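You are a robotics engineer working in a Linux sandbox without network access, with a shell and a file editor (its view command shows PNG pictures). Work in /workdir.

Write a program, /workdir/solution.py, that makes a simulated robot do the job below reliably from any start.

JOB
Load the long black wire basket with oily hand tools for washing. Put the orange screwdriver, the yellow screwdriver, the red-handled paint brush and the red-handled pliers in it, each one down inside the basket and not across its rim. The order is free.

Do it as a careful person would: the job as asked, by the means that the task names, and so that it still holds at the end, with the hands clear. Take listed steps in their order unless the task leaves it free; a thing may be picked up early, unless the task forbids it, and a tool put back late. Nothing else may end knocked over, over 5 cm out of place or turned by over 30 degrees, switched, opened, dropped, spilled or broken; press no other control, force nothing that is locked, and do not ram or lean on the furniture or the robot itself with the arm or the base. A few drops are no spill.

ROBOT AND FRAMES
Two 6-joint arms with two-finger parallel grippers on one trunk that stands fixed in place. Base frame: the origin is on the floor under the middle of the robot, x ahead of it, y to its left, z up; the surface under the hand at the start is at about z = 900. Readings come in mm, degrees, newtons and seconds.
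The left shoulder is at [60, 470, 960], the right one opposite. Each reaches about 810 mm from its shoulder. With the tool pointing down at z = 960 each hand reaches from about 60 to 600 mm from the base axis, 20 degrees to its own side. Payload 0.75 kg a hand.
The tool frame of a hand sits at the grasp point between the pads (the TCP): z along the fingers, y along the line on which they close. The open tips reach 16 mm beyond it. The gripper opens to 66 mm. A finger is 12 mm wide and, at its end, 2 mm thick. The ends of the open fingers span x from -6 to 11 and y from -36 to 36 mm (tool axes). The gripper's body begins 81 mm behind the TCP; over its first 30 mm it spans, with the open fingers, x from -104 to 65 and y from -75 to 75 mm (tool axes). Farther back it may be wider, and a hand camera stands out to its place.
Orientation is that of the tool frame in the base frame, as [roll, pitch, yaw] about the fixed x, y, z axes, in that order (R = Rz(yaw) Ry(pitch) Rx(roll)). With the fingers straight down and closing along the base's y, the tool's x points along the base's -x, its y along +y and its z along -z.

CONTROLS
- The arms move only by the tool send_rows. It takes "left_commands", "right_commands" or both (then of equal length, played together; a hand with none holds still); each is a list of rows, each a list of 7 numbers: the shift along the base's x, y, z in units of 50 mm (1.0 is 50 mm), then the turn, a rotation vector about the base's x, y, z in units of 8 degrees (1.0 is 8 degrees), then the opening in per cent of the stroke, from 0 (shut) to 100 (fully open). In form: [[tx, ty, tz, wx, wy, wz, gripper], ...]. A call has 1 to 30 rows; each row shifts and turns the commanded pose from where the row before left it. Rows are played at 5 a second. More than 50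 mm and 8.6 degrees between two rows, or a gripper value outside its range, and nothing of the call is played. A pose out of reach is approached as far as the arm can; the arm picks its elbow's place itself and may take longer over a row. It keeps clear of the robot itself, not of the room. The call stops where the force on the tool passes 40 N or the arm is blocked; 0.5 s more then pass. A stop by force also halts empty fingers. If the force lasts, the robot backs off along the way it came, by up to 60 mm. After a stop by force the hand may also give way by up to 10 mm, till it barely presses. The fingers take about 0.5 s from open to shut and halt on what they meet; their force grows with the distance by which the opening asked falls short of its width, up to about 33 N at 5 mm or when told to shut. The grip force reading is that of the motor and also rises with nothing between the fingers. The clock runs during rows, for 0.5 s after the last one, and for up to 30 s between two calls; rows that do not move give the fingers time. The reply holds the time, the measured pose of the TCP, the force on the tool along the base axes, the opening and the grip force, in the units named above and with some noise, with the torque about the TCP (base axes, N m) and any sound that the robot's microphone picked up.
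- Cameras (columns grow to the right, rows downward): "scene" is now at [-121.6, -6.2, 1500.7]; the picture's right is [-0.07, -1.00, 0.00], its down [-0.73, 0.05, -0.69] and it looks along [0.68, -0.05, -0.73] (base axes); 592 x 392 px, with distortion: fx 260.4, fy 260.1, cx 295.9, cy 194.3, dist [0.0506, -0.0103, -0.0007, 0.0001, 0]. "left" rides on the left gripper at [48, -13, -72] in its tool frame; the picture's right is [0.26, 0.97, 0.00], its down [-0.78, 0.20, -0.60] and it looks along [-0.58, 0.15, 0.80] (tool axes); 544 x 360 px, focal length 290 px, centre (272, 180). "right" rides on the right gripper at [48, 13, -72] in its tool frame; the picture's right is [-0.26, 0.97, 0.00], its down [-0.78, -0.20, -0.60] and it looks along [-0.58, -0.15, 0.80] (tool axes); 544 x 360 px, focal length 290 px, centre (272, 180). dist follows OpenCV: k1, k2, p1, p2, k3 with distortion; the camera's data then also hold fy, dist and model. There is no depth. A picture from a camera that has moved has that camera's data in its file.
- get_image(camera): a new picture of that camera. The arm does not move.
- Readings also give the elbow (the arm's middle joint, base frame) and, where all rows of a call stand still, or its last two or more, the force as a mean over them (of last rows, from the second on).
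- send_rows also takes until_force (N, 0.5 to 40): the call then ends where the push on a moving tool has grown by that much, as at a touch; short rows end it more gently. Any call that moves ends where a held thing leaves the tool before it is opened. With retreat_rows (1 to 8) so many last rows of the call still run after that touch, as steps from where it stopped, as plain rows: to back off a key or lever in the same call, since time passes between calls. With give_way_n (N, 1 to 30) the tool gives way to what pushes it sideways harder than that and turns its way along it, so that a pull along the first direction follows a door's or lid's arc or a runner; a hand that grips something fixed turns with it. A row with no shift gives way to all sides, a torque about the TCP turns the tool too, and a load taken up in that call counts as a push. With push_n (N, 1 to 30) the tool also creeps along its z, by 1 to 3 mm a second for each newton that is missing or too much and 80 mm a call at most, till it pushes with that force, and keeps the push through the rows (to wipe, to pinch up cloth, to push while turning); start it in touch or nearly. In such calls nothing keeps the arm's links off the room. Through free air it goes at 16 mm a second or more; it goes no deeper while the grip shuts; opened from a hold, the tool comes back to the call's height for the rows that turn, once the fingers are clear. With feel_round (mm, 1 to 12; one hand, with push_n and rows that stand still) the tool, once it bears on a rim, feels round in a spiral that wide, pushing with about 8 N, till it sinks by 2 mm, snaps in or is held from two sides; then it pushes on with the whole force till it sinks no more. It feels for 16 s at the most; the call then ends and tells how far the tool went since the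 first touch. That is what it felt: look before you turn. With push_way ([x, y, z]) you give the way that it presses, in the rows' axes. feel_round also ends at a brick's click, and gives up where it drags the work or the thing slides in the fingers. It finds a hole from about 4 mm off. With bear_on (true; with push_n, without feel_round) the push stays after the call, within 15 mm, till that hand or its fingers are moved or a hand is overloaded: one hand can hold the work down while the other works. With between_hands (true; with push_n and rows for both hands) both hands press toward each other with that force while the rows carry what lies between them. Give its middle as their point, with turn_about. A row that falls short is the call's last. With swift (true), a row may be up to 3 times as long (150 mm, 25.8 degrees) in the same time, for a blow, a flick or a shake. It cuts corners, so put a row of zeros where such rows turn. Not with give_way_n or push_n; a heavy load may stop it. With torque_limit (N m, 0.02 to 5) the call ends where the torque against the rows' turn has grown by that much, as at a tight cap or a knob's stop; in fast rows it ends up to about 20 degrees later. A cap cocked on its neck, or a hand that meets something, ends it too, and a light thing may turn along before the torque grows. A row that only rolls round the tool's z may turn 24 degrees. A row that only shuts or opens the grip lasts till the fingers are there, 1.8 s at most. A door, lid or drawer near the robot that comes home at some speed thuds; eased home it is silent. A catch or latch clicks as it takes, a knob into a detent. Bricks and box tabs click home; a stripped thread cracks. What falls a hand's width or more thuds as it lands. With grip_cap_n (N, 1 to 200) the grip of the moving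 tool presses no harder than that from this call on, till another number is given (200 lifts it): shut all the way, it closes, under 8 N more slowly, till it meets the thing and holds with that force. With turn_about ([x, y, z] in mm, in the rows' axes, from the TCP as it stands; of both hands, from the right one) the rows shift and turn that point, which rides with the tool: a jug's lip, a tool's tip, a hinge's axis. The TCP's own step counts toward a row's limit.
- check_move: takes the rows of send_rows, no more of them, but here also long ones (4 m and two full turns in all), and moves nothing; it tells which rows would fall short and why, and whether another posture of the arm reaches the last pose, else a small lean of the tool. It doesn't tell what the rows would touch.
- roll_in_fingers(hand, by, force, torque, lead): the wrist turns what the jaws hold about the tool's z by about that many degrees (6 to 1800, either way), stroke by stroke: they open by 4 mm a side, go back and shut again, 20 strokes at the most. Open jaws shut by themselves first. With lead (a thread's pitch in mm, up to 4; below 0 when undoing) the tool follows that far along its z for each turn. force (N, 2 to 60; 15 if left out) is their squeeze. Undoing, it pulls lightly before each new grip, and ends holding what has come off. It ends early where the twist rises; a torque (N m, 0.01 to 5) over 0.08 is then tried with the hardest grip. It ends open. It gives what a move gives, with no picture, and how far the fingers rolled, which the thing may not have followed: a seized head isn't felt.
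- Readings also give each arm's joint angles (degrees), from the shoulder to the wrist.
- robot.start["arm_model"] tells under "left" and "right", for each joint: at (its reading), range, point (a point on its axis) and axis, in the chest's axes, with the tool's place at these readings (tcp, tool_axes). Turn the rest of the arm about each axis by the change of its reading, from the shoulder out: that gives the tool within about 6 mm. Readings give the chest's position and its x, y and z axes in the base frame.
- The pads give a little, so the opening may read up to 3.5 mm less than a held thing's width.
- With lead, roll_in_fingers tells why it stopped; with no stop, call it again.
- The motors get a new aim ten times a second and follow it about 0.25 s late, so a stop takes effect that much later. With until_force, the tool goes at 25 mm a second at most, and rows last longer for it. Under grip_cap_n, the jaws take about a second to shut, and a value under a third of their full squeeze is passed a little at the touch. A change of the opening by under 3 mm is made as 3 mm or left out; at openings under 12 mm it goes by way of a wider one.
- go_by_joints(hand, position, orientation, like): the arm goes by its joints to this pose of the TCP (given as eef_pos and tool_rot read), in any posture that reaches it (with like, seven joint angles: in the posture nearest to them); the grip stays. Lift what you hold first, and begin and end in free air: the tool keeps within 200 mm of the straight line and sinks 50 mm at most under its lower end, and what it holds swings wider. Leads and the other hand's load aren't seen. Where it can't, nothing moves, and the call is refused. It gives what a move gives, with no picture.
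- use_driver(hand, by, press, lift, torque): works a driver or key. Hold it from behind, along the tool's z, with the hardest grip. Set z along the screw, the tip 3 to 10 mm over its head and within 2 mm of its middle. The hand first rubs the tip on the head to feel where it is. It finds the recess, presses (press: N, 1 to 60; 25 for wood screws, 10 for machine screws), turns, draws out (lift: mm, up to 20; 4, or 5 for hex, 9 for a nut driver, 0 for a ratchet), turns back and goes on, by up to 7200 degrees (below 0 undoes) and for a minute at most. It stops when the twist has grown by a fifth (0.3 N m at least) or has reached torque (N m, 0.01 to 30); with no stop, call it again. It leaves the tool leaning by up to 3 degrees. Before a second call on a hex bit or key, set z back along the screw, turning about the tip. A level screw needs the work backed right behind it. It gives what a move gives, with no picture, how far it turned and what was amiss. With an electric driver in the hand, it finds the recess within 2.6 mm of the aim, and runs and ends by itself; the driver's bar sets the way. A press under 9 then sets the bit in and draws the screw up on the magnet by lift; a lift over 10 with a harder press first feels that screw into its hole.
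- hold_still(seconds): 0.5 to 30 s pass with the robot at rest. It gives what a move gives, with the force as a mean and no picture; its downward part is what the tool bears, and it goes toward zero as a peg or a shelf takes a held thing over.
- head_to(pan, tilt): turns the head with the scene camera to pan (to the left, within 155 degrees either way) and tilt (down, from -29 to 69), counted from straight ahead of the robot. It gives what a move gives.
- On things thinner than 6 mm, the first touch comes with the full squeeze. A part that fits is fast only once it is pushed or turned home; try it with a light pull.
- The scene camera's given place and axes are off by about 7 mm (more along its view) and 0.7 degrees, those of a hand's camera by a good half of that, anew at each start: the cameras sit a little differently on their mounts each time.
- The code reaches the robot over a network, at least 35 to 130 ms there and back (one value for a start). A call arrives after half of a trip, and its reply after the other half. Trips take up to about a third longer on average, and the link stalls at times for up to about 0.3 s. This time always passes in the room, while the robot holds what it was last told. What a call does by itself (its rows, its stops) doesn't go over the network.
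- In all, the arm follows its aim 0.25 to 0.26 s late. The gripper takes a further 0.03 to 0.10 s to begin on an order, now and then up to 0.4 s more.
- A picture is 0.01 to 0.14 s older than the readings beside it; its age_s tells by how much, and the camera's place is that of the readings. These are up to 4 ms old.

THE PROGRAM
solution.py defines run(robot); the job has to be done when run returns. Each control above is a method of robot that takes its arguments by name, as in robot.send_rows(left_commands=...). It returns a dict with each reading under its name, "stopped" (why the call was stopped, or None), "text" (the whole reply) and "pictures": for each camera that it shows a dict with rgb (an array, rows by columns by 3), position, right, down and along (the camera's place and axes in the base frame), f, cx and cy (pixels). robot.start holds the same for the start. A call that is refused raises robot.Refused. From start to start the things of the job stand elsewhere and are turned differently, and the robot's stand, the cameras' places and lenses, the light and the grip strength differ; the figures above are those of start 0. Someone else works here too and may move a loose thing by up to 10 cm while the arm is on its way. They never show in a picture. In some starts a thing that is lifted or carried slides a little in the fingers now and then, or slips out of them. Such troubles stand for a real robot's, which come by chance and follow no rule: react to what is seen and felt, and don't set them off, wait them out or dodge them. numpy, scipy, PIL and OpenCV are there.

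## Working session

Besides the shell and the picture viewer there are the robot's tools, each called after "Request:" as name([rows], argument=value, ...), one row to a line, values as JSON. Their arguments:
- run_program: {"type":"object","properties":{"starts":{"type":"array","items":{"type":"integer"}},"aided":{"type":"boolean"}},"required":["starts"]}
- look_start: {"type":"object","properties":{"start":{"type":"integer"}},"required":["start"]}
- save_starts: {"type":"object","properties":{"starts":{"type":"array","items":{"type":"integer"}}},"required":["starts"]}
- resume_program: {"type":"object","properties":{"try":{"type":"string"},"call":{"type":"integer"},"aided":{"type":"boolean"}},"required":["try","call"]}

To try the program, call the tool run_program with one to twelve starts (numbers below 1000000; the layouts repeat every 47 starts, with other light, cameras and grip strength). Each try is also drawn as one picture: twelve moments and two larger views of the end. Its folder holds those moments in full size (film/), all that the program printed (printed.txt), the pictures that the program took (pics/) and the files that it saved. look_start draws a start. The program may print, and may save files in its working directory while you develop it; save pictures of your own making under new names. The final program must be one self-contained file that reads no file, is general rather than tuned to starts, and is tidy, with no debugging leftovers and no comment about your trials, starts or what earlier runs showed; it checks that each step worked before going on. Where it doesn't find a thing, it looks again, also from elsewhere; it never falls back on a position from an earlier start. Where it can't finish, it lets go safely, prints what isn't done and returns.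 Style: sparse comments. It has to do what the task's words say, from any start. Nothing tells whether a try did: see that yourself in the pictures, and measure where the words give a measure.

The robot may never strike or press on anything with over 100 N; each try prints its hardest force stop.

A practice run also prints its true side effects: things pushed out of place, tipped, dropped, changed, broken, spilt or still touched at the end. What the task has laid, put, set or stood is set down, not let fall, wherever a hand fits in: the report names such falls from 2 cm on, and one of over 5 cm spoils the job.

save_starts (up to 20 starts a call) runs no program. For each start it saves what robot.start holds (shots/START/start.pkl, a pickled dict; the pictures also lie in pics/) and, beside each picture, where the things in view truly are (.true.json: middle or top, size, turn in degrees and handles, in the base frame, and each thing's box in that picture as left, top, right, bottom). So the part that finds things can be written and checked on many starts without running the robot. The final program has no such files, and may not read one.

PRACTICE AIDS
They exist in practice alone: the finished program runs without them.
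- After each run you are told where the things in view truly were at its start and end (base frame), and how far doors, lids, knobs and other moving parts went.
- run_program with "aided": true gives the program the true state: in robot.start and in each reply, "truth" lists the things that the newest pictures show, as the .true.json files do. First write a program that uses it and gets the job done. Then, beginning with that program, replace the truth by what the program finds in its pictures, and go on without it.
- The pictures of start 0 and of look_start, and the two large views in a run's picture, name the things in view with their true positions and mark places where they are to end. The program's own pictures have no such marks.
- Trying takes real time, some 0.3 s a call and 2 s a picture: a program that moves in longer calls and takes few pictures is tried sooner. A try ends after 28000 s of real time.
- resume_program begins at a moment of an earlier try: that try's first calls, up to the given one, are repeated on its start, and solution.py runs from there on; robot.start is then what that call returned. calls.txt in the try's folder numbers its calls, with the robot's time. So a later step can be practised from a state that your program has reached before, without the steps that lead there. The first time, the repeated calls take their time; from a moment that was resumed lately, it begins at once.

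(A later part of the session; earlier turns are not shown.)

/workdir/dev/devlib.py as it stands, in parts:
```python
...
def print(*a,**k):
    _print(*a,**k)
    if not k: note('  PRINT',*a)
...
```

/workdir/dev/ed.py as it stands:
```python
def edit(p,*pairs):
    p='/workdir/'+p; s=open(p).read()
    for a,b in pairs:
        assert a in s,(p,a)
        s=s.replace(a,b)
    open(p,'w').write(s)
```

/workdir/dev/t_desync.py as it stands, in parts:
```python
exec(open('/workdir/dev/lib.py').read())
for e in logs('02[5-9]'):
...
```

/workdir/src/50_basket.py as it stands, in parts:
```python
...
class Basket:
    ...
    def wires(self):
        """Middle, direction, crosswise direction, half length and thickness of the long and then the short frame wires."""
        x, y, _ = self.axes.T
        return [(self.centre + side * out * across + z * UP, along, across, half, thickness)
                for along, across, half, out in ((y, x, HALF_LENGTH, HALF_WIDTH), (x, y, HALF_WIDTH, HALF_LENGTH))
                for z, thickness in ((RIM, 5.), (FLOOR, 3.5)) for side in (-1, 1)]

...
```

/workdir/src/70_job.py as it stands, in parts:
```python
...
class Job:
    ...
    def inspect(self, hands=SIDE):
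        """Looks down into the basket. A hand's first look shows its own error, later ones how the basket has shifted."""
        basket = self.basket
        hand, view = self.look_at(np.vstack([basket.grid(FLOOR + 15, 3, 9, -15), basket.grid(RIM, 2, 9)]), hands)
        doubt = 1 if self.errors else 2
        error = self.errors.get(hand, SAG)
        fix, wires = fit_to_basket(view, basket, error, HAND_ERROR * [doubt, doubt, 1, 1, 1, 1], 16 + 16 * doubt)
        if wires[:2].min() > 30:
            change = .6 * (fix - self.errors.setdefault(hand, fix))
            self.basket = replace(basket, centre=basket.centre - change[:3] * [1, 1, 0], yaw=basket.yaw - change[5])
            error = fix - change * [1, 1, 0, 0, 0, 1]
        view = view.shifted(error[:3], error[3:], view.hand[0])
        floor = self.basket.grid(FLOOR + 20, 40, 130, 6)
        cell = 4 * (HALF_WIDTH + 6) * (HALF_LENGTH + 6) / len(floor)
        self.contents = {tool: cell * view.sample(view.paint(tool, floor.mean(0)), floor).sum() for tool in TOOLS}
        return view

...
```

```bash
cd /workdir; for f in runs/02[5-9]*/notes.txt; do grep -B1 ' inspect ' $f | grep fit_to | python3 -c "
import sys,re,numpy as np
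L=[(l.split()[0],[int(float(x)) for x in re.findall(r'\[([^\]]*)\]',l)[1].split()][:4]) for l in sys.stdin]; b=[x for x in L if min(x[1][:2])<=30]
if b: print('$f'[5:16],len(L),b)"; done; grep -h -e BASKET -e inspect runs/026_start58/notes.txt runs/026_start52/notes.txt | cut -c1-120; grep -c . runs/029_start80/notes.txt; head -3 runs/029_start80/notes.txt
```

```text
025_start72 7 [('312', [0, 160, 135, 80]), ('315', [0, 170, 132, 78])]
026_start49 7 [('6', [0, 146, 165, 131]), ('80', [0, 136, 143, 111]), ('142', [0, 139, 161, 116]), ('203', [0, 135, 136, 105]), ('273', [0, 144, 140, 105]), ('276', [0, 155, 147, 102])]
026_start54 7 [('210', [0, 218, 164, 145]), ('278', [0, 215, 175, 99])]
026_start55 7 [('13', [0, 141, 83, 74])]
026_start57 7 [('87', [0, 154, 155, 82]), ('152', [0, 148, 138, 75]), ('264', [0, 148, 127, 68]), ('373', [0, 163, 140, 70]), ('376', [0, 168, 128, 82])]
027_start57 7 [('91', [0, 127, 132, 88]), ('171', [0, 127, 126, 90])]
028_start63 7 [('307', [0, 254, 194, 97])]
028_start65 7 [('87', [0, 115, 171, 115]), ('152', [0, 105, 142, 99]), ('236', [0, 98, 147, 98]), ('302', [0, 105, 159, 119]), ('305', [0, 96, 160, 110])]
028_start67 7 [('11', [0, 199, 150, 105])]
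028_start71 8 [('10', [0, 131, 165, 107])]
028_start73 7 [('491', [0, 191, 137, 134])]
029_start11 8 [('11', [0, 160, 119, 93])]
029_start73 7 [('11', [0, 109, 141, 112])]
029_start76 7 [('351', [0, 207, 142, 86])]
029_start77 7 [('252', [0, 0, 49, 10]), ('276', [49, 29, 0, 60])]
029_start78 8 [('13', [0, 147, 93, 107])]
029_start79 7 [('11', [0, 139, 147, 108])]
029_start82 16 [('266', [75, 0, 44, 95]), ('324', [0, 0, 0, 0]), ('384', [0, 0, 0, 0]), ('408', [0, 0, 0, 0]), ('433', [0, 0, 25, 0])]
  3 BASKET B([432. -59.] 0.3 0.52) None
  6   14s inspect  B([432. -59.] 0.3 0.52) offset [0. 0. 0.] contents [0, 0, 0, 0]
 11   29s inspect  B([446. -74.] 0.3 0.52) offset [-13.4  15.    0. ] contents [0, 0, 1, 0]
 18 BASKET B([460. -91.] 5.8 0.37) None
 69  122s inspect  B([444. -83.] 2.5 0.37) offset [-15.8  19.5   0. ] contents [4162, 1939, 2, 2032]
127  206s inspect  B([444. -79.] 1.7 0.37) offset [-15.8  19.5   0. ] contents [3852, 6096, 0, 6210]
239  338s inspect  B([445. -77.] 0.8 0.37) offset [-15.8  19.5   0. ] contents [2816, 5718, 1954, 5861]
279 BASKET B([457. -93.] -0.8 0.43) None
311  443s inspect  B([455. -85.] 0.1 0.43) offset [-15.8  19.5   0. ] contents [1891, 6388, 1658, 6828]
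333  501s inspect  B([454. -82.] 0.6 0.43) offset [-15.8  19.5   0. ] contents [2036, 6357, 1681, 6749]
  3 BASKET B([456. -90.] -0.5 0.62) None
  6   14s inspect  B([456. -90.] -0.5 0.62) offset [0. 0. 0.] contents [0, 0, 0, 0]
 11   30s inspect  B([441. -78.] -0.5 0.62) offset [ 15.1 -11.9   0. ] contents [0, 0, 0, 0]
 84  128s inspect  B([442. -80.] -0.6 0.62) offset [13.1 -7.   0. ] contents [3825, 1022, 0, 1078]
153  221s inspect  B([442. -79.] -0.5 0.62) offset [13.1 -7.   0. ] contents [3850, 3963, 0, 4073]
221  320s inspect  B([442. -79.] -0.7 0.62) offset [13.1 -7.   0. ] contents [1804, 3894, 1800, 3988]
270 BASKET B([448. -84.] -3.3 0.41) None
300  428s inspect  B([453. -83.] -1.9 0.41) offset [13.1 -7.   0. ] contents [4148, 6774, 573, 6955]
303  432s inspect  B([450. -83.] -1.4 0.41) offset [13.1 -7.   0. ] contents [4041, 6708, 641, 6836]
141
  3 BASKET B([446.  -3.] 0.6 0.63) None
  6   14s fit_to_basket [14.7  1.3  4.3 -1.7  0.1 -3.5] [123.6 165.1   0.  111.6  86.3  50.4   0.   32.6] 
  6   14s inspect  B([446.  -3.] 0.6 0.63) offset [0. 0. 0.] contents [0, 0, 0, 0]
```

```bash
cd /workdir; python3 - <<'E'
import sys; sys.path.insert(0,'/workdir/dev')
from ed import edit
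edit('src/70_job.py',("        if wires[:2].min() > 30:\n","        if (wires[:4] > 30).sum() >= 3:\n"))
E
grep -A200 'locate S.*pliers' runs/029_start73/notes.txt | grep -v -e fit_to -e on_rim -e ' sight S' -e inspect | cut -c1-190; echo; grep -B8 -A2 'row 1 ' runs/029_start76/notes.txt | grep -v fit_to | cut -c1-190; echo;  grep -B3 -A1 'STOP.*row 1 ' runs/029_start79/notes.txt | cut -c1-190
```

```text
206  288s locate S([ 648. -449.  907.] 20 seen 1.00 m 0.85 f 0.48 st 0 sc 1.16) pliers T([595.0, -458.0, 906.0] yaw -86 tilt 0 z [899.0, 914.0])
206  288s plan_pick H(right pli t22 l0 - g0) S([ 648. -449.  907.] 20 seen 1.00 m 0.85 f 0.48 st 0 sc 1.16)
230  315s touch_down - p[ 605. -494.  915.] op 31.7 g0 F[-11.7, 0.6, 5.0] exp 914
   STOP call 234 stopped in row 11 (right hand): the held thing left the tool [([603.3, -495.1, 1067.7], [8.8, -1.8, 6.7], 582)]
  PRINT pliers: stopped in row 11 (right hand): the held thing left the tool; the commanded pose is now the measured one
239  328s locate S([ 683. -477.  907.] 8 seen 1.00 m 0.87 f 0.56 st 0 sc 1.28) pliers T([630.0, -475.0, 906.0] yaw -98 tilt 0 z [899.0, 914.0])
239  328s plan_pick H(right pli t-33 l0 + g1) S([ 683. -477.  907.] 8 seen 1.00 m 0.87 f 0.56 st 0 sc 1.28)
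267  362s touch_down - p[ 606. -447.  922.] op 31.7 g0 F[-16.9, -1.1, -0.6] exp 921
   STOP call 271 stopped in row 6 (right hand): the held thing left the tool [([608.0, -444.3, 965.6], [3.3, 0.6, 2.2], 472)]
  PRINT pliers: stopped in row 6 (right hand): the held thing left the tool; the commanded pose is now the measured one
277  381s locate S([ 685. -469.  907.] 13 seen 1.00 m 0.84 f 0.50 st 0 sc 1.12) pliers T([631.0, -471.0, 906.0] yaw -93 tilt 0 z [899.0, 914.0])
277  381s plan_pick H(right pli t-22 l0 + g0) S([ 685. -469.  907.] 13 seen 1.00 m 0.84 f 0.50 st 0 sc 1.12)
307  412s touch_down - p[ 638. -511.  914.] op 31.7 g0 F[-16.0, 3.2, 2.1] exp 916
   STOP call 311 stopped in row 11 (right hand): the held thing left the tool [([636.5, -511.5, 1053.8], [7.4, -1.7, 5.6], 593)]
  PRINT pliers: stopped in row 11 (right hand): the held thing left the tool; the commanded pose is now the measured one
316  426s locate S([ 715. -480.  907.] 8 seen 1.00 m 0.82 f 0.48 st 0 sc 1.10) pliers T([660.0, -477.0, 906.0] yaw -97 tilt 0 z [899.0, 914.0])
316  426s plan_pick H(right pli t22 l0 - g1) S([ 715. -480.  907.] 8 seen 1.00 m 0.82 f 0.48 st 0 sc 1.10)
346  457s touch_down - p[ 651. -457.  924.] op 31.7 g0 F[-13.7, 0.5, 0.3] exp 924
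   STOP call 350 stopped in row 8 (right hand): the held thing left the tool [([654.1, -459.2, 1004.4], [1.9, 0.3, 0.7], 566)]
  PRINT pliers: stopped in row 8 (right hand): the held thing left the tool; the commanded pose is now the measured one
355  472s locate S([ 716. -475.  907.] 11 seen 1.00 m 0.82 f 0.46 st 0 sc 1.14) pliers T([663.0, -475.0, 906.0] yaw -95 tilt 0 z [899.0, 914.0])
355  472s plan_pick H(right pli t-33 l0 + g2) S([ 716. -475.  907.] 11 seen 1.00 m 0.82 f 0.46 st 0 sc 1.14)
387  508s touch_down - p[ 660. -454.  923.] op 32.0 g0 F[-12.7, -1.1, 0.0] exp 918
391  513s grasp S([ 714. -468.  909.] 14 seen 0.76 m 0.93 f 0.68 st 2 sc 1.31) p[ 658. -461. 1070.] op 11.5 g30 F[-29.4, -1.7, -13.6]
392  513s check_hold  H(right pli t-33 l0 + g2) m 0.86 op 11.5 p[ 658. -461. 1070.] T([670.0, -480.0, 1054.0] yaw -98 tilt 1 z [1043.0, 1064.0])
395  521s check_hold  H(right pli t-33 l0 + g2) m 0.88 op 11.5 p[ 453. -195. 1193.] T([453.0, -194.0, 1162.0] yaw 117 tilt 62 z [1062.0, 1262.0])
401  526s check_hold  H(right pli t-33 l0 + g2) m 0.88 op 11.5 p[ 445. -198. 1177.] T([445.0, -198.0, 1147.0] yaw 115 tilt 60 z [1048.0, 1245.0])
407  531s check_hold  H(right pli t-33 l0 + g2) m 0.88 op 11.5 p[ 446. -198. 1119.] T([445.0, -200.0, 1088.0] yaw 114 tilt 60 z [989.0, 1186.0])
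419  546s put_in - D(c140 [ 446. -197. 1173.]->[ 446. -197. 1044.] z[ 6.  0. -8.]) T([452.0, -184.0, 941.0] yaw 116 tilt 74 z [879.0, 1002.0])
424  560s locate - pliers T([452.0, -184.0, 941.0] yaw 116 tilt 74 z [879.0, 1002.0])
  PRINT All four tools are in the basket.

 16   52s sight S([299. 158. 918.] -81 seen 0.76 m 0.88 f 0.59 st 0 sc 1.32) 
 21   57s sight S([300. 160. 919.] -81 seen 0.60 m 0.95 f 0.54 st 1 sc 1.32) 
 23   59s sight S([301. 160. 919.] -81 seen 0.55 m 0.97 f 0.53 st 0 sc 1.32) 
 27   62s sight S([302. 160. 918.] -81 seen 0.58 m 0.92 f 0.54 st 1 sc 1.26) 
 37   71s touch_down - p[302. 160. 916.] op 49.1 g1 F[-1.2, 1.2, 8.1] exp 918
 38   71s sight S([302. 160. 919.] -81 seen 0.55 m 0.86 f 0.56 st 1 sc 1.22) 
 42   77s grasp S([302. 160. 918.] -81 seen 0.58 m 0.92 f 0.54 st 1 sc 1.26) p[ 303.  158. 1074.] op 10.6 g0 F[-6.4, 8.3, -8.6]
 43   77s check_hold  H(left ora t2 l0 -) m 0.34 op 10.6 p[ 303.  158. 1074.] T([334.0, 116.0, 925.0] yaw -64 tilt 122 z [900.0, 951.0])
   STOP call 44 stopped in row 1 (left hand): the held thing left the tool [([303.3, 157.8, 1076.5], [3.6, -5.6, 5.6], 506)]
  PRINT orange screwdriver: stopped in row 1 (left hand): the held thing left the tool; the commanded pose is now the measured one
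 48   88s locate S([297. 136. 917.] -82 seen 1.00 m 0.62 f 0.58 st 0 sc 0.99) orange screwdriver T([314.0, 109.0, 916.0] yaw -76 tilt 90 z [900.0, 931.0])
 48   88s plan_pick H(left ora t-33 l0 +) S([297. 136. 917.] -82 seen 1.00 m 0.62 f 0.58 st 0 sc 0.99)

155  236s sight S([ 304. -478.  914.] 91 seen 1.00 m 0.97 f 0.92 st 0 sc 1.81) 
166  246s touch_down - p[ 304. -477.  919.] op 41.8 g3 F[1.1, 7.9, 18.9] exp 920
167  246s sight S([ 304. -478.  912.] 91 seen 1.00 m 0.91 f 0.84 st 0 sc 1.69) 
   STOP call 168 stopped in row 1 (right hand):  at 40 N  [([305.2, -477.6, 919.2], [1.5, -0.5, 2.7], 288)]
  PRINT yellow screwdriver: stopped in row 1 (right hand): the force on the tool passed its limit at 40 N (the readings are from after the stop); the commanded pose is now the measured one
```

```bash
cd /workdir && ./mk.sh src/*.py dev/devlib.py && wc -l solution.py && cat mk.sh && ls runs | tail -15
```

```text
1512 solution.py
#!/bin/bash
cd /workdir; cat "$@" > solution.py
028_start74
028_start75
029_start117
029_start70
029_start73
029_start76
029_start77
029_start78
029_start79
029_start80
029_start81
029_start82
029_start94
029_start96
030_start47
```

```bash
cd /workdir && cat src/10_base.py src/20_arm.py src/30_view.py
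```

```text
"""Loads two screwdrivers, a paint brush and a pair of pliers into the wire basket."""
import itertools
from dataclasses import dataclass, replace

import cv2
import numpy as np
from scipy.ndimage import distance_transform_edt
from scipy.spatial import KDTree
from scipy.spatial.transform import Rotation

# Lengths are in mm, angles in degrees, places in the base frame.
BENCH = 900.
TRAVEL = 1072.  # the hand and its load cross the bench above this height
SIDE = {'left': 1, 'right': -1}
UP = np.array([0., 0., 1.])
DOWN = np.diag([-1., 1., -1.])
STAR = np.vstack([np.eye(3), -np.eye(3)])


def rotation(vector):
    return Rotation.from_rotvec(np.radians(vector)).as_matrix()


def turn_between(a, b):
    return np.degrees(Rotation.from_matrix(b @ a.T).as_rotvec())


def rot_x(angle):
    c, s = np.cos(np.radians(angle)), np.sin(np.radians(angle))
    return np.array([[1, 0, 0], [0, c, -s], [0, s, c]])


def rot_y(angle):
    c, s = np.cos(np.radians(angle)), np.sin(np.radians(angle))
    return np.array([[c, 0, s], [0, 1, 0], [-s, 0, c]])


def rot_z(angle):
    c, s = np.cos(np.radians(angle)), np.sin(np.radians(angle))
    return np.array([[c, -s, 0], [s, c, 0], [0, 0, 1]])


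def wrap(angle):
    return (angle + 180) % 360 - 180


def bearing(vector):
    return np.degrees(np.arctan2(vector[1], vector[0]))


def length(vector):
    return float(np.linalg.norm(vector))


def ramp(x, low, high):
    return np.clip((x - low) / (high - low), 0, 1)


class Trouble(Exception):
    """A step did not work out."""


class Blocked(Trouble):
    """A move was stopped by force."""


# ---------------------------------------------------------------- arms

UPPER_ARM, FOREARM, WRIST_TO_TCP, CRANK = 305.9, 300., 199.7, 11.31
JOINT_RANGE = np.array([[-100, -70, 2, -120, 12, -165], [100, 68, 170, 120, 122, 165]])  # for planning
JOINT_STOPS = np.array([[-172, -101, 18, -172, -102, -172], [172, 68.7, 175, 172, 124.5, 172]])  # no command goes beyond these


def shoulder(hand):
    return np.array([60., 470. * SIDE[hand], 960.])


def stretch(hand, p, R):
    return np.linalg.norm(p - R[:, 2] * WRIST_TO_TCP - shoulder(hand), axis=-1)


def within_reach(hand, p, R, limit=586):
    """The pose, drawn level toward the shoulder as far as is needed."""
    d = p - R[:, 2] * WRIST_TO_TCP - shoulder(hand)
    room = np.sqrt(max(limit ** 2 - d[2] ** 2, 1))
    return p - d * [1, 1, 0] * max(0, 1 - room / np.hypot(d[0], d[1])), R


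def hand_points(opening):
    """Points along the edges of the gripper and its cameras, in tool axes."""
    y = opening / 2
    edges = ([(-4, y + 2, 16.5), (-24, y + 28, -40), (-24, y + 28, -81), (-20, 75, -81), (27, 75, -81), (32, y + 28, -81), (32, y + 28, -40), (9, y + 2, 16.5)],
             [(35, 34, -66), (65, 34, -66), (65, 34, -100)], [(-30, 21, -96), (-104, 21, -96), (-104, 21, -135)],
             [(30, 30, -130), (30, 30, -200)], [(-30, 30, -140), (-30, 30, -200)])
    half = np.vstack([np.linspace(a, b, int(length(np.subtract(b, a)) / 14) + 2) for edge in edges for a, b in zip(edge, edge[1:])])
    return np.unique(np.vstack([half, half * [1, -1, 1]]), axis=0)


def droop(load, swing):
    """How far the points of a load, given from the TCP, may sink if it swings in the fingers by that angle."""
    return np.radians(swing) * np.hypot(load[..., 0], load[..., 1])


def forward(hand, q):
    s = -SIDE[hand]
    fore = rot_z(s * q[0]) @ rot_y(q[1] + q[2])
    R = fore @ rot_z(s * q[3]) @ rot_y(q[4]) @ rot_z(s * q[5])
    elbow = shoulder(hand) + rot_z(s * q[0]) @ rot_y(q[1] + CRANK)[:, 2] * UPPER_ARM
    return elbow + fore[:, 2] * FOREARM + R[:, 2] * WRIST_TO_TCP, R


def inverse(hand, p, R):
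    s = -SIDE[hand]
    d = p - R[:, 2] * WRIST_TO_TCP - shoulder(hand)
    bend = np.arccos(np.clip((d @ d - UPPER_ARM ** 2 - FOREARM ** 2) / (2 * UPPER_ARM * FOREARM), -1, 1))
    rise = np.arctan2(np.hypot(d[0], d[1]), d[2]) - np.arctan2(FOREARM * np.sin(bend), UPPER_ARM + FOREARM * np.cos(bend))
    heading, rise, bend = np.degrees([np.arctan2(d[1], d[0]), rise, bend])
    M = (rot_z(heading) @ rot_y(rise + bend)).T @ R
    wrist = np.degrees([s * np.arctan2(M[1, 2], M[0, 2]), np.arccos(np.clip(M[2, 2], -1, 1)), s * np.arctan2(M[2, 1], -M[2, 0])])
    return np.array([s * heading, rise - CRANK, bend + CRANK, *wrist])


def reachable(hand, p, R, limit=592):
    if stretch(hand, p, R) > limit:
        return False
    q = inverse(hand, p, R)
    return bool(np.all(q > JOINT_RANGE[0]) and np.all(q < JOINT_RANGE[1]))


def line(a, b, step, turn=6.):
    (p0, R0), (p1, R1) = a, b
    w = turn_between(R0, R1)
    n = max(1, int(np.ceil(max(length(p1 - p0) / step, length(w) / turn))))
    return [(p0 + (p1 - p0) * k / n, rotation(w * k / n) @ R0) for k in range(1, n + 1)]


class Arm:
    """One arm, commanded ahead of its target by the lag that friction leaves in each joint."""

    def __init__(self, robot, hand):
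        self.robot, self.hand = robot, hand
        self.lag = np.array([[-.4, 0., -.26, .2, -.2, -.3], [.05, 1.7, 1., .6, .35, .15]])  # turning forward, backward
        self.grip = 100.
        self.load = np.zeros((0, 3))
        self.way_out = None
        self.read(robot.start)
        self.command = self.pose

    def read(self, reply):
        get = lambda name: reply[f'{self.hand}_{name}']
        self.p = np.array(get('eef_pos'), float)
        self.R = Rotation.from_euler('xyz', get('tool_rot'), degrees=True).as_matrix()
        self.pose = self.p, self.R
        self.q = inverse(self.hand, *self.pose)
        self.opening, self.force = get('opening'), get('ft_force')

    @property
    def holding(self):
        return len(self.load) > 0 and self.opening > 3.5

    def send(self, poses):
        poses = [pose for a, b in zip([self.command, *poses], poses) for pose in line(a, b, 48, 8.3)]
        for i in range(0, len(poses), 30):
            rows = []
            for p, R in poses[i:i + 30]:
                rows.append([*map(float, (p - self.command[0]) / 50), *map(float, turn_between(self.command[1], R) / 8), self.grip])
                self.command = p, R
            reply = self.robot.send_rows(**{f'{self.hand}_commands': rows})
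            self.read(reply)
            astray = 'out of reach' in reply['text'] or length(self.p - p) > 45 or length(turn_between(self.R, R)) > 10
            if reply['stopped'] or astray:
                self.command = self.pose
                reason = reply['stopped'] or 'the hand has not got to where it was sent'
                raise (Blocked if 'force' in reason else Trouble)(reason)

    def follow(self, path, learn=True, keen=6.):
        q, start = self.q, self.q
        lag = q - inverse(self.hand, *self.command)
        run = np.zeros(6)
        poses = []
        for pose in path:
            step = inverse(self.hand, *pose) - q
            q = q + step
            lag = np.clip(lag - keen * step, *self.lag)
            run = np.where(run * step > 0, run + step, step)
            poses.append(forward(self.hand, np.clip(q - lag, *JOINT_STOPS)))
        self.send(poses)
        if learn:
            lag = self.q - inverse(self.hand, *self.command)
            moved = (np.abs(run) > 1) | ((self.q - start) * np.sign(run) > .15)
            ahead = np.where(moved & (run > 0), lag, np.minimum(self.lag[0], lag))
            behind = np.where(moved & (run < 0), lag, np.maximum(self.lag[1], lag))
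            self.lag = np.array([np.minimum(ahead, behind - .1), behind]).clip(-4, 4)

    def glide(self, path):
        """Follows a path through free air. Near full stretch friction reads as a large force, so a stop there is not final."""
        for _ in range(4):
            try:
                return self.follow(path)
            except Blocked:
                if stretch(self.hand, *self.pose) < 555:
                    raise
                path = path[np.argmin([length(p - self.p) for p, _ in path]):]
        self.follow(path)

    def move(self, p, R=None, step=30., within=None):
        target = np.array(p, float), self.R if R is None else R
        self.follow(line(self.pose, target, step))
        for _ in range(3 if within else 0):
            if length(self.p - target[0]) < within:
                break
            self.follow([target], keen=12.)

    def parts(self):
        """Clouds of points whose hulls hold the hand, the two links and the load."""
        base, wrist = shoulder(self.hand), self.p - self.R[:, 2] * WRIST_TO_TCP
        elbow = base + rot_z(-SIDE[self.hand] * self.q[0]) @ rot_y(self.q[1] + CRANK)[:, 2] * UPPER_ARM
        links = [np.vstack([a + 65 * STAR, b + 65 * STAR]) for a, b in ((base, elbow), (elbow, wrist))]
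        return links + [self.p + (points[:, None] + 12 * STAR).reshape(-1, 3) @ self.R.T for points in (hand_points(self.opening), self.load)]

    def lowest(self, p, R, swing=0.):
        load = self.load @ R.T
        return p[2] + np.r_[hand_points(self.opening) @ R[2], load[:, 2] - droop(load, swing)].min()

    def aloft(self, p, R):
        """The pose, raised until the hand and its load are clear of everything on the bench."""
        return within_reach(self.hand, p + UP * max(0, TRAVEL - 4 - self.lowest(p, R, 22)), R, 596)

    def swing(self, p, R):
        """Moves through free air by turning each joint evenly."""
        turns = inverse(self.hand, p, R) - self.q
        at = lambda t: self.aloft(*forward(self.hand, self.q + turns * t))
        coarse = [at(t) for t in np.linspace(0, 1, 21)]
        need = max(max(length(b[0] - a[0]) / 36, length(turn_between(a[1], b[1])) / 7) for a, b in zip(coarse, coarse[1:]))
        t = np.linspace(0, 1, int(need * 26) + 3)[1:]
        self.glide(line(self.pose, coarse[0], 25) + [at(s) for s in t - np.sin(2 * np.pi * t) / 22])

    def set_opening(self, opening):
        self.grip = float(np.clip(opening / .66, 0, 100))
        self.send([self.command] * 2)

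    def let_go(self, opening):
        self.load = self.load[:0]
        self.set_opening(opening)
        self.send([self.command] * 3)

    def back_out(self):
        if self.way_out is not None:
            self.glide(line(self.pose, self.way_out, 15))
            self.way_out = None

    def park(self):
        p, R = np.array([200, 600 * SIDE[self.hand], 1180.]), rot_z(40 * SIDE[self.hand]) @ DOWN
        if length(self.p - p) > 40:
            self.swing(p, R)

    def touch_down(self, p, R, expected):
        """Advances the fingers from p in small steps until they stop sinking; above the expected height it may be friction."""
        step = np.clip(length(p - shoulder(self.hand)) / 125, 1.5, 3)  # the arm is stiffer close in
        stalled = 0
        for z in np.arange(p[2] - step, expected - 28, -step):
            before = self.pose
            try:
                self.follow([(p + R[:, 2] * (z - p[2]) / R[2, 2], R)], learn=False)
            except Blocked:
                if before[0][2] > expected + 10:
                    raise
                return self.move(*before, step=6)
            stalled = stalled + 1 if before[0][2] - self.p[2] < .4 * step else 0
            behind = (self.p[2] - z) / step
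            if (stalled >= 2 and behind > 1.5 + 2.2 * ramp(self.p[2] - expected, 3, 7)) or (stalled and self.force[2] > 28):
                return self.follow([self.pose], learn=False)
        raise Trouble('the bench was not felt')


# ---------------------------------------------------------------- pictures

# Outline of one finger as its hand camera sees it, in tool axes; y counts from the pad.
FINGER = np.array([[14.4, 20.7, -21.6], [7.2, .9, 18.], [-2.5, .4, 16.7], [-19.1, 5., -26.6]])


def lookup(image, uv):
    flat = uv.reshape(-1, uv.shape[-2], 2).clip(-50, 5000).astype(np.float32)
    return cv2.remap(image, flat[..., 0], flat[..., 1], cv2.INTER_LINEAR).reshape(uv.shape[:-1])


class View:
    """An undistorted picture with its camera, its log brightness and its colours."""

    def __init__(self, picture):
        self.f, self.centre = picture['f'], np.array([picture['cx'], picture['cy']])
        self.place = np.array(picture['position'], float)
        self.axes = Rotation.from_matrix(np.array([picture['right'], picture['down'], picture['along']], float).T).as_matrix()
        rgb = np.array(picture['rgb'], np.float32)
        self.free = np.ones(rgb.shape[:2], np.float32)
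        self.hand = None  # the pose of the hand that carries the camera
        if 'dist' in picture:
            K = np.array([[self.f, 0, self.centre[0]], [0, picture['fy'], self.centre[1]], [0, 0, 1]])
            square = K.copy()
            square[1, 1] = self.f
            rgb, self.free = (cv2.undistort(a, K, np.array(picture['dist'], float), None, square) for a in (rgb, self.free))
        self.light = np.log(rgb.mean(2) + 25)
        top = rgb.max(2)
        grey = (top > 60) & (top < 235) & (top - rgb.min(2) < .4 * top)
        if grey.sum() > 500:
            rgb /= np.median(rgb[grey] / rgb[grey].mean(1, keepdims=True), 0)
        self.hsv = cv2.cvtColor(cv2.GaussianBlur(rgb, (0, 0), .6), cv2.COLOR_RGB2HSV)

    def pixels_in(self, size, point):
        return int(size * self.f / length(point - self.place)) | 1

    def paint(self, tool, near):
        """How surely each pixel has the colour of the tool's handle, from 0 to 1."""
        h, s, v = self.hsv.transpose(2, 0, 1)
        off = np.maximum(tool.hues[0] - wrap(h), wrap(h) - tool.hues[1])
        sure = (ramp(off, 8, 0) * ramp(s / tool.saturation, .35, .8) * ramp(s * v, 10, 28)).astype(np.float32)
        return cv2.morphologyEx(sure, cv2.MORPH_CLOSE, np.ones((max(3, self.pixels_in(6, near)),) * 2)) * self.free

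    def shifted(self, shift, turn=np.zeros(3), about=np.zeros(3)):
        other = object.__new__(View)
        T = rotation(turn)
        other.__dict__.update(self.__dict__, axes=T @ self.axes, place=about + shift + T @ (self.place - about))
        return other

    def without(self, points, rim=1):
        other = self.shifted(np.zeros(3))
        other.free = self.free.copy()
        other.cover(other.free, points, 0, rim)
        return other

    def project(self, points):
        c = (points - self.place) @ self.axes
        return c[..., :2] / np.maximum(c[..., 2:], 1e-3) * self.f + self.centre

    def sample(self, image, points):
        return lookup(image, self.project(points))

    def cover(self, image, points, value, rim=1):
        """Paints the convex hull of the points into an image."""
        points = points[(points - self.place) @ self.axes[:, 2] > 20]
        if len(points):
            hull = cv2.convexHull(self.project(points).clip(-3000, 3000).astype(np.int32))
            cv2.fillConvexPoly(image, hull, value)
            cv2.polylines(image, [hull], True, value, rim)


class HandCamera:
    """Takes pictures and finds, from the fingers in them, how the camera sits on its mount."""
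    SHIFTS = np.stack(np.meshgrid(*[np.arange(-9, 9.1, .75)] * 2, np.arange(-12, 12.1, 1.5)), -1).reshape(-1, 3)

    def __init__(self, arm):
        self.arm = arm
        view = View(arm.robot.start['pictures'][arm.hand])
        self.place, self.axes = (view.place - arm.p) @ arm.R, arm.R.T @ view.axes
        self.votes = -.02 * (self.SHIFTS ** 2).sum(1)
        self.first = self.study(view, True)

    def fingers(self):
        return [(FINGER + [0, self.arm.opening / 2, 0]) * [1, side, 1] for side in (-1, 1)]

    def pixels(self, view, points, shift):
        c = (points - self.place - shift) @ self.axes
        return c[..., :2] / c[..., 2:] * view.f + view.centre

    def calibrate(self, view):
        light = cv2.GaussianBlur(view.light, (0, 0), 1.)
        for outline in self.fingers():
            inner = self.pixels(view, outline, 0).mean(0)
            for a, b, n in zip(outline, outline[1:], (12, 5, 12)):
                points = a + np.linspace(.1, .9, n)[:, None] * (b - a)
                uv = self.pixels(view, points, 0)
                out = (uv[-1] - uv[0])[::-1] * [1, -1]
                out *= 1.5 * np.sign(out @ (uv[0] - inner)) / length(out)
                uv = self.pixels(view, points, self.SHIFTS[:, None])
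                self.votes += np.clip(lookup(light, uv + out) - lookup(light, uv - out), -.3, .9).sum(1)

    def look(self, empty=True):
        return self.study(View(self.arm.robot.get_image(camera=self.arm.hand)['pictures'][self.arm.hand]), empty)

    def study(self, view, empty):
        if empty:
            self.calibrate(view)
        shift = self.SHIFTS[self.votes.argmax()]
        for outline in self.fingers():
            uv = self.pixels(view, outline, shift)
            wedge = np.array([uv[1] + 6 * (uv[0] - uv[1]), uv[1], uv[2], uv[2] + 6 * (uv[3] - uv[2])]).astype(np.int32)
            cv2.fillPoly(view.free, [wedge], 0)
            cv2.polylines(view.free, [wedge], True, 0, 9)
        R = view.axes @ self.axes.T
        view.hand = view.place - R @ self.place, R
        return view.shifted(R @ shift)
```

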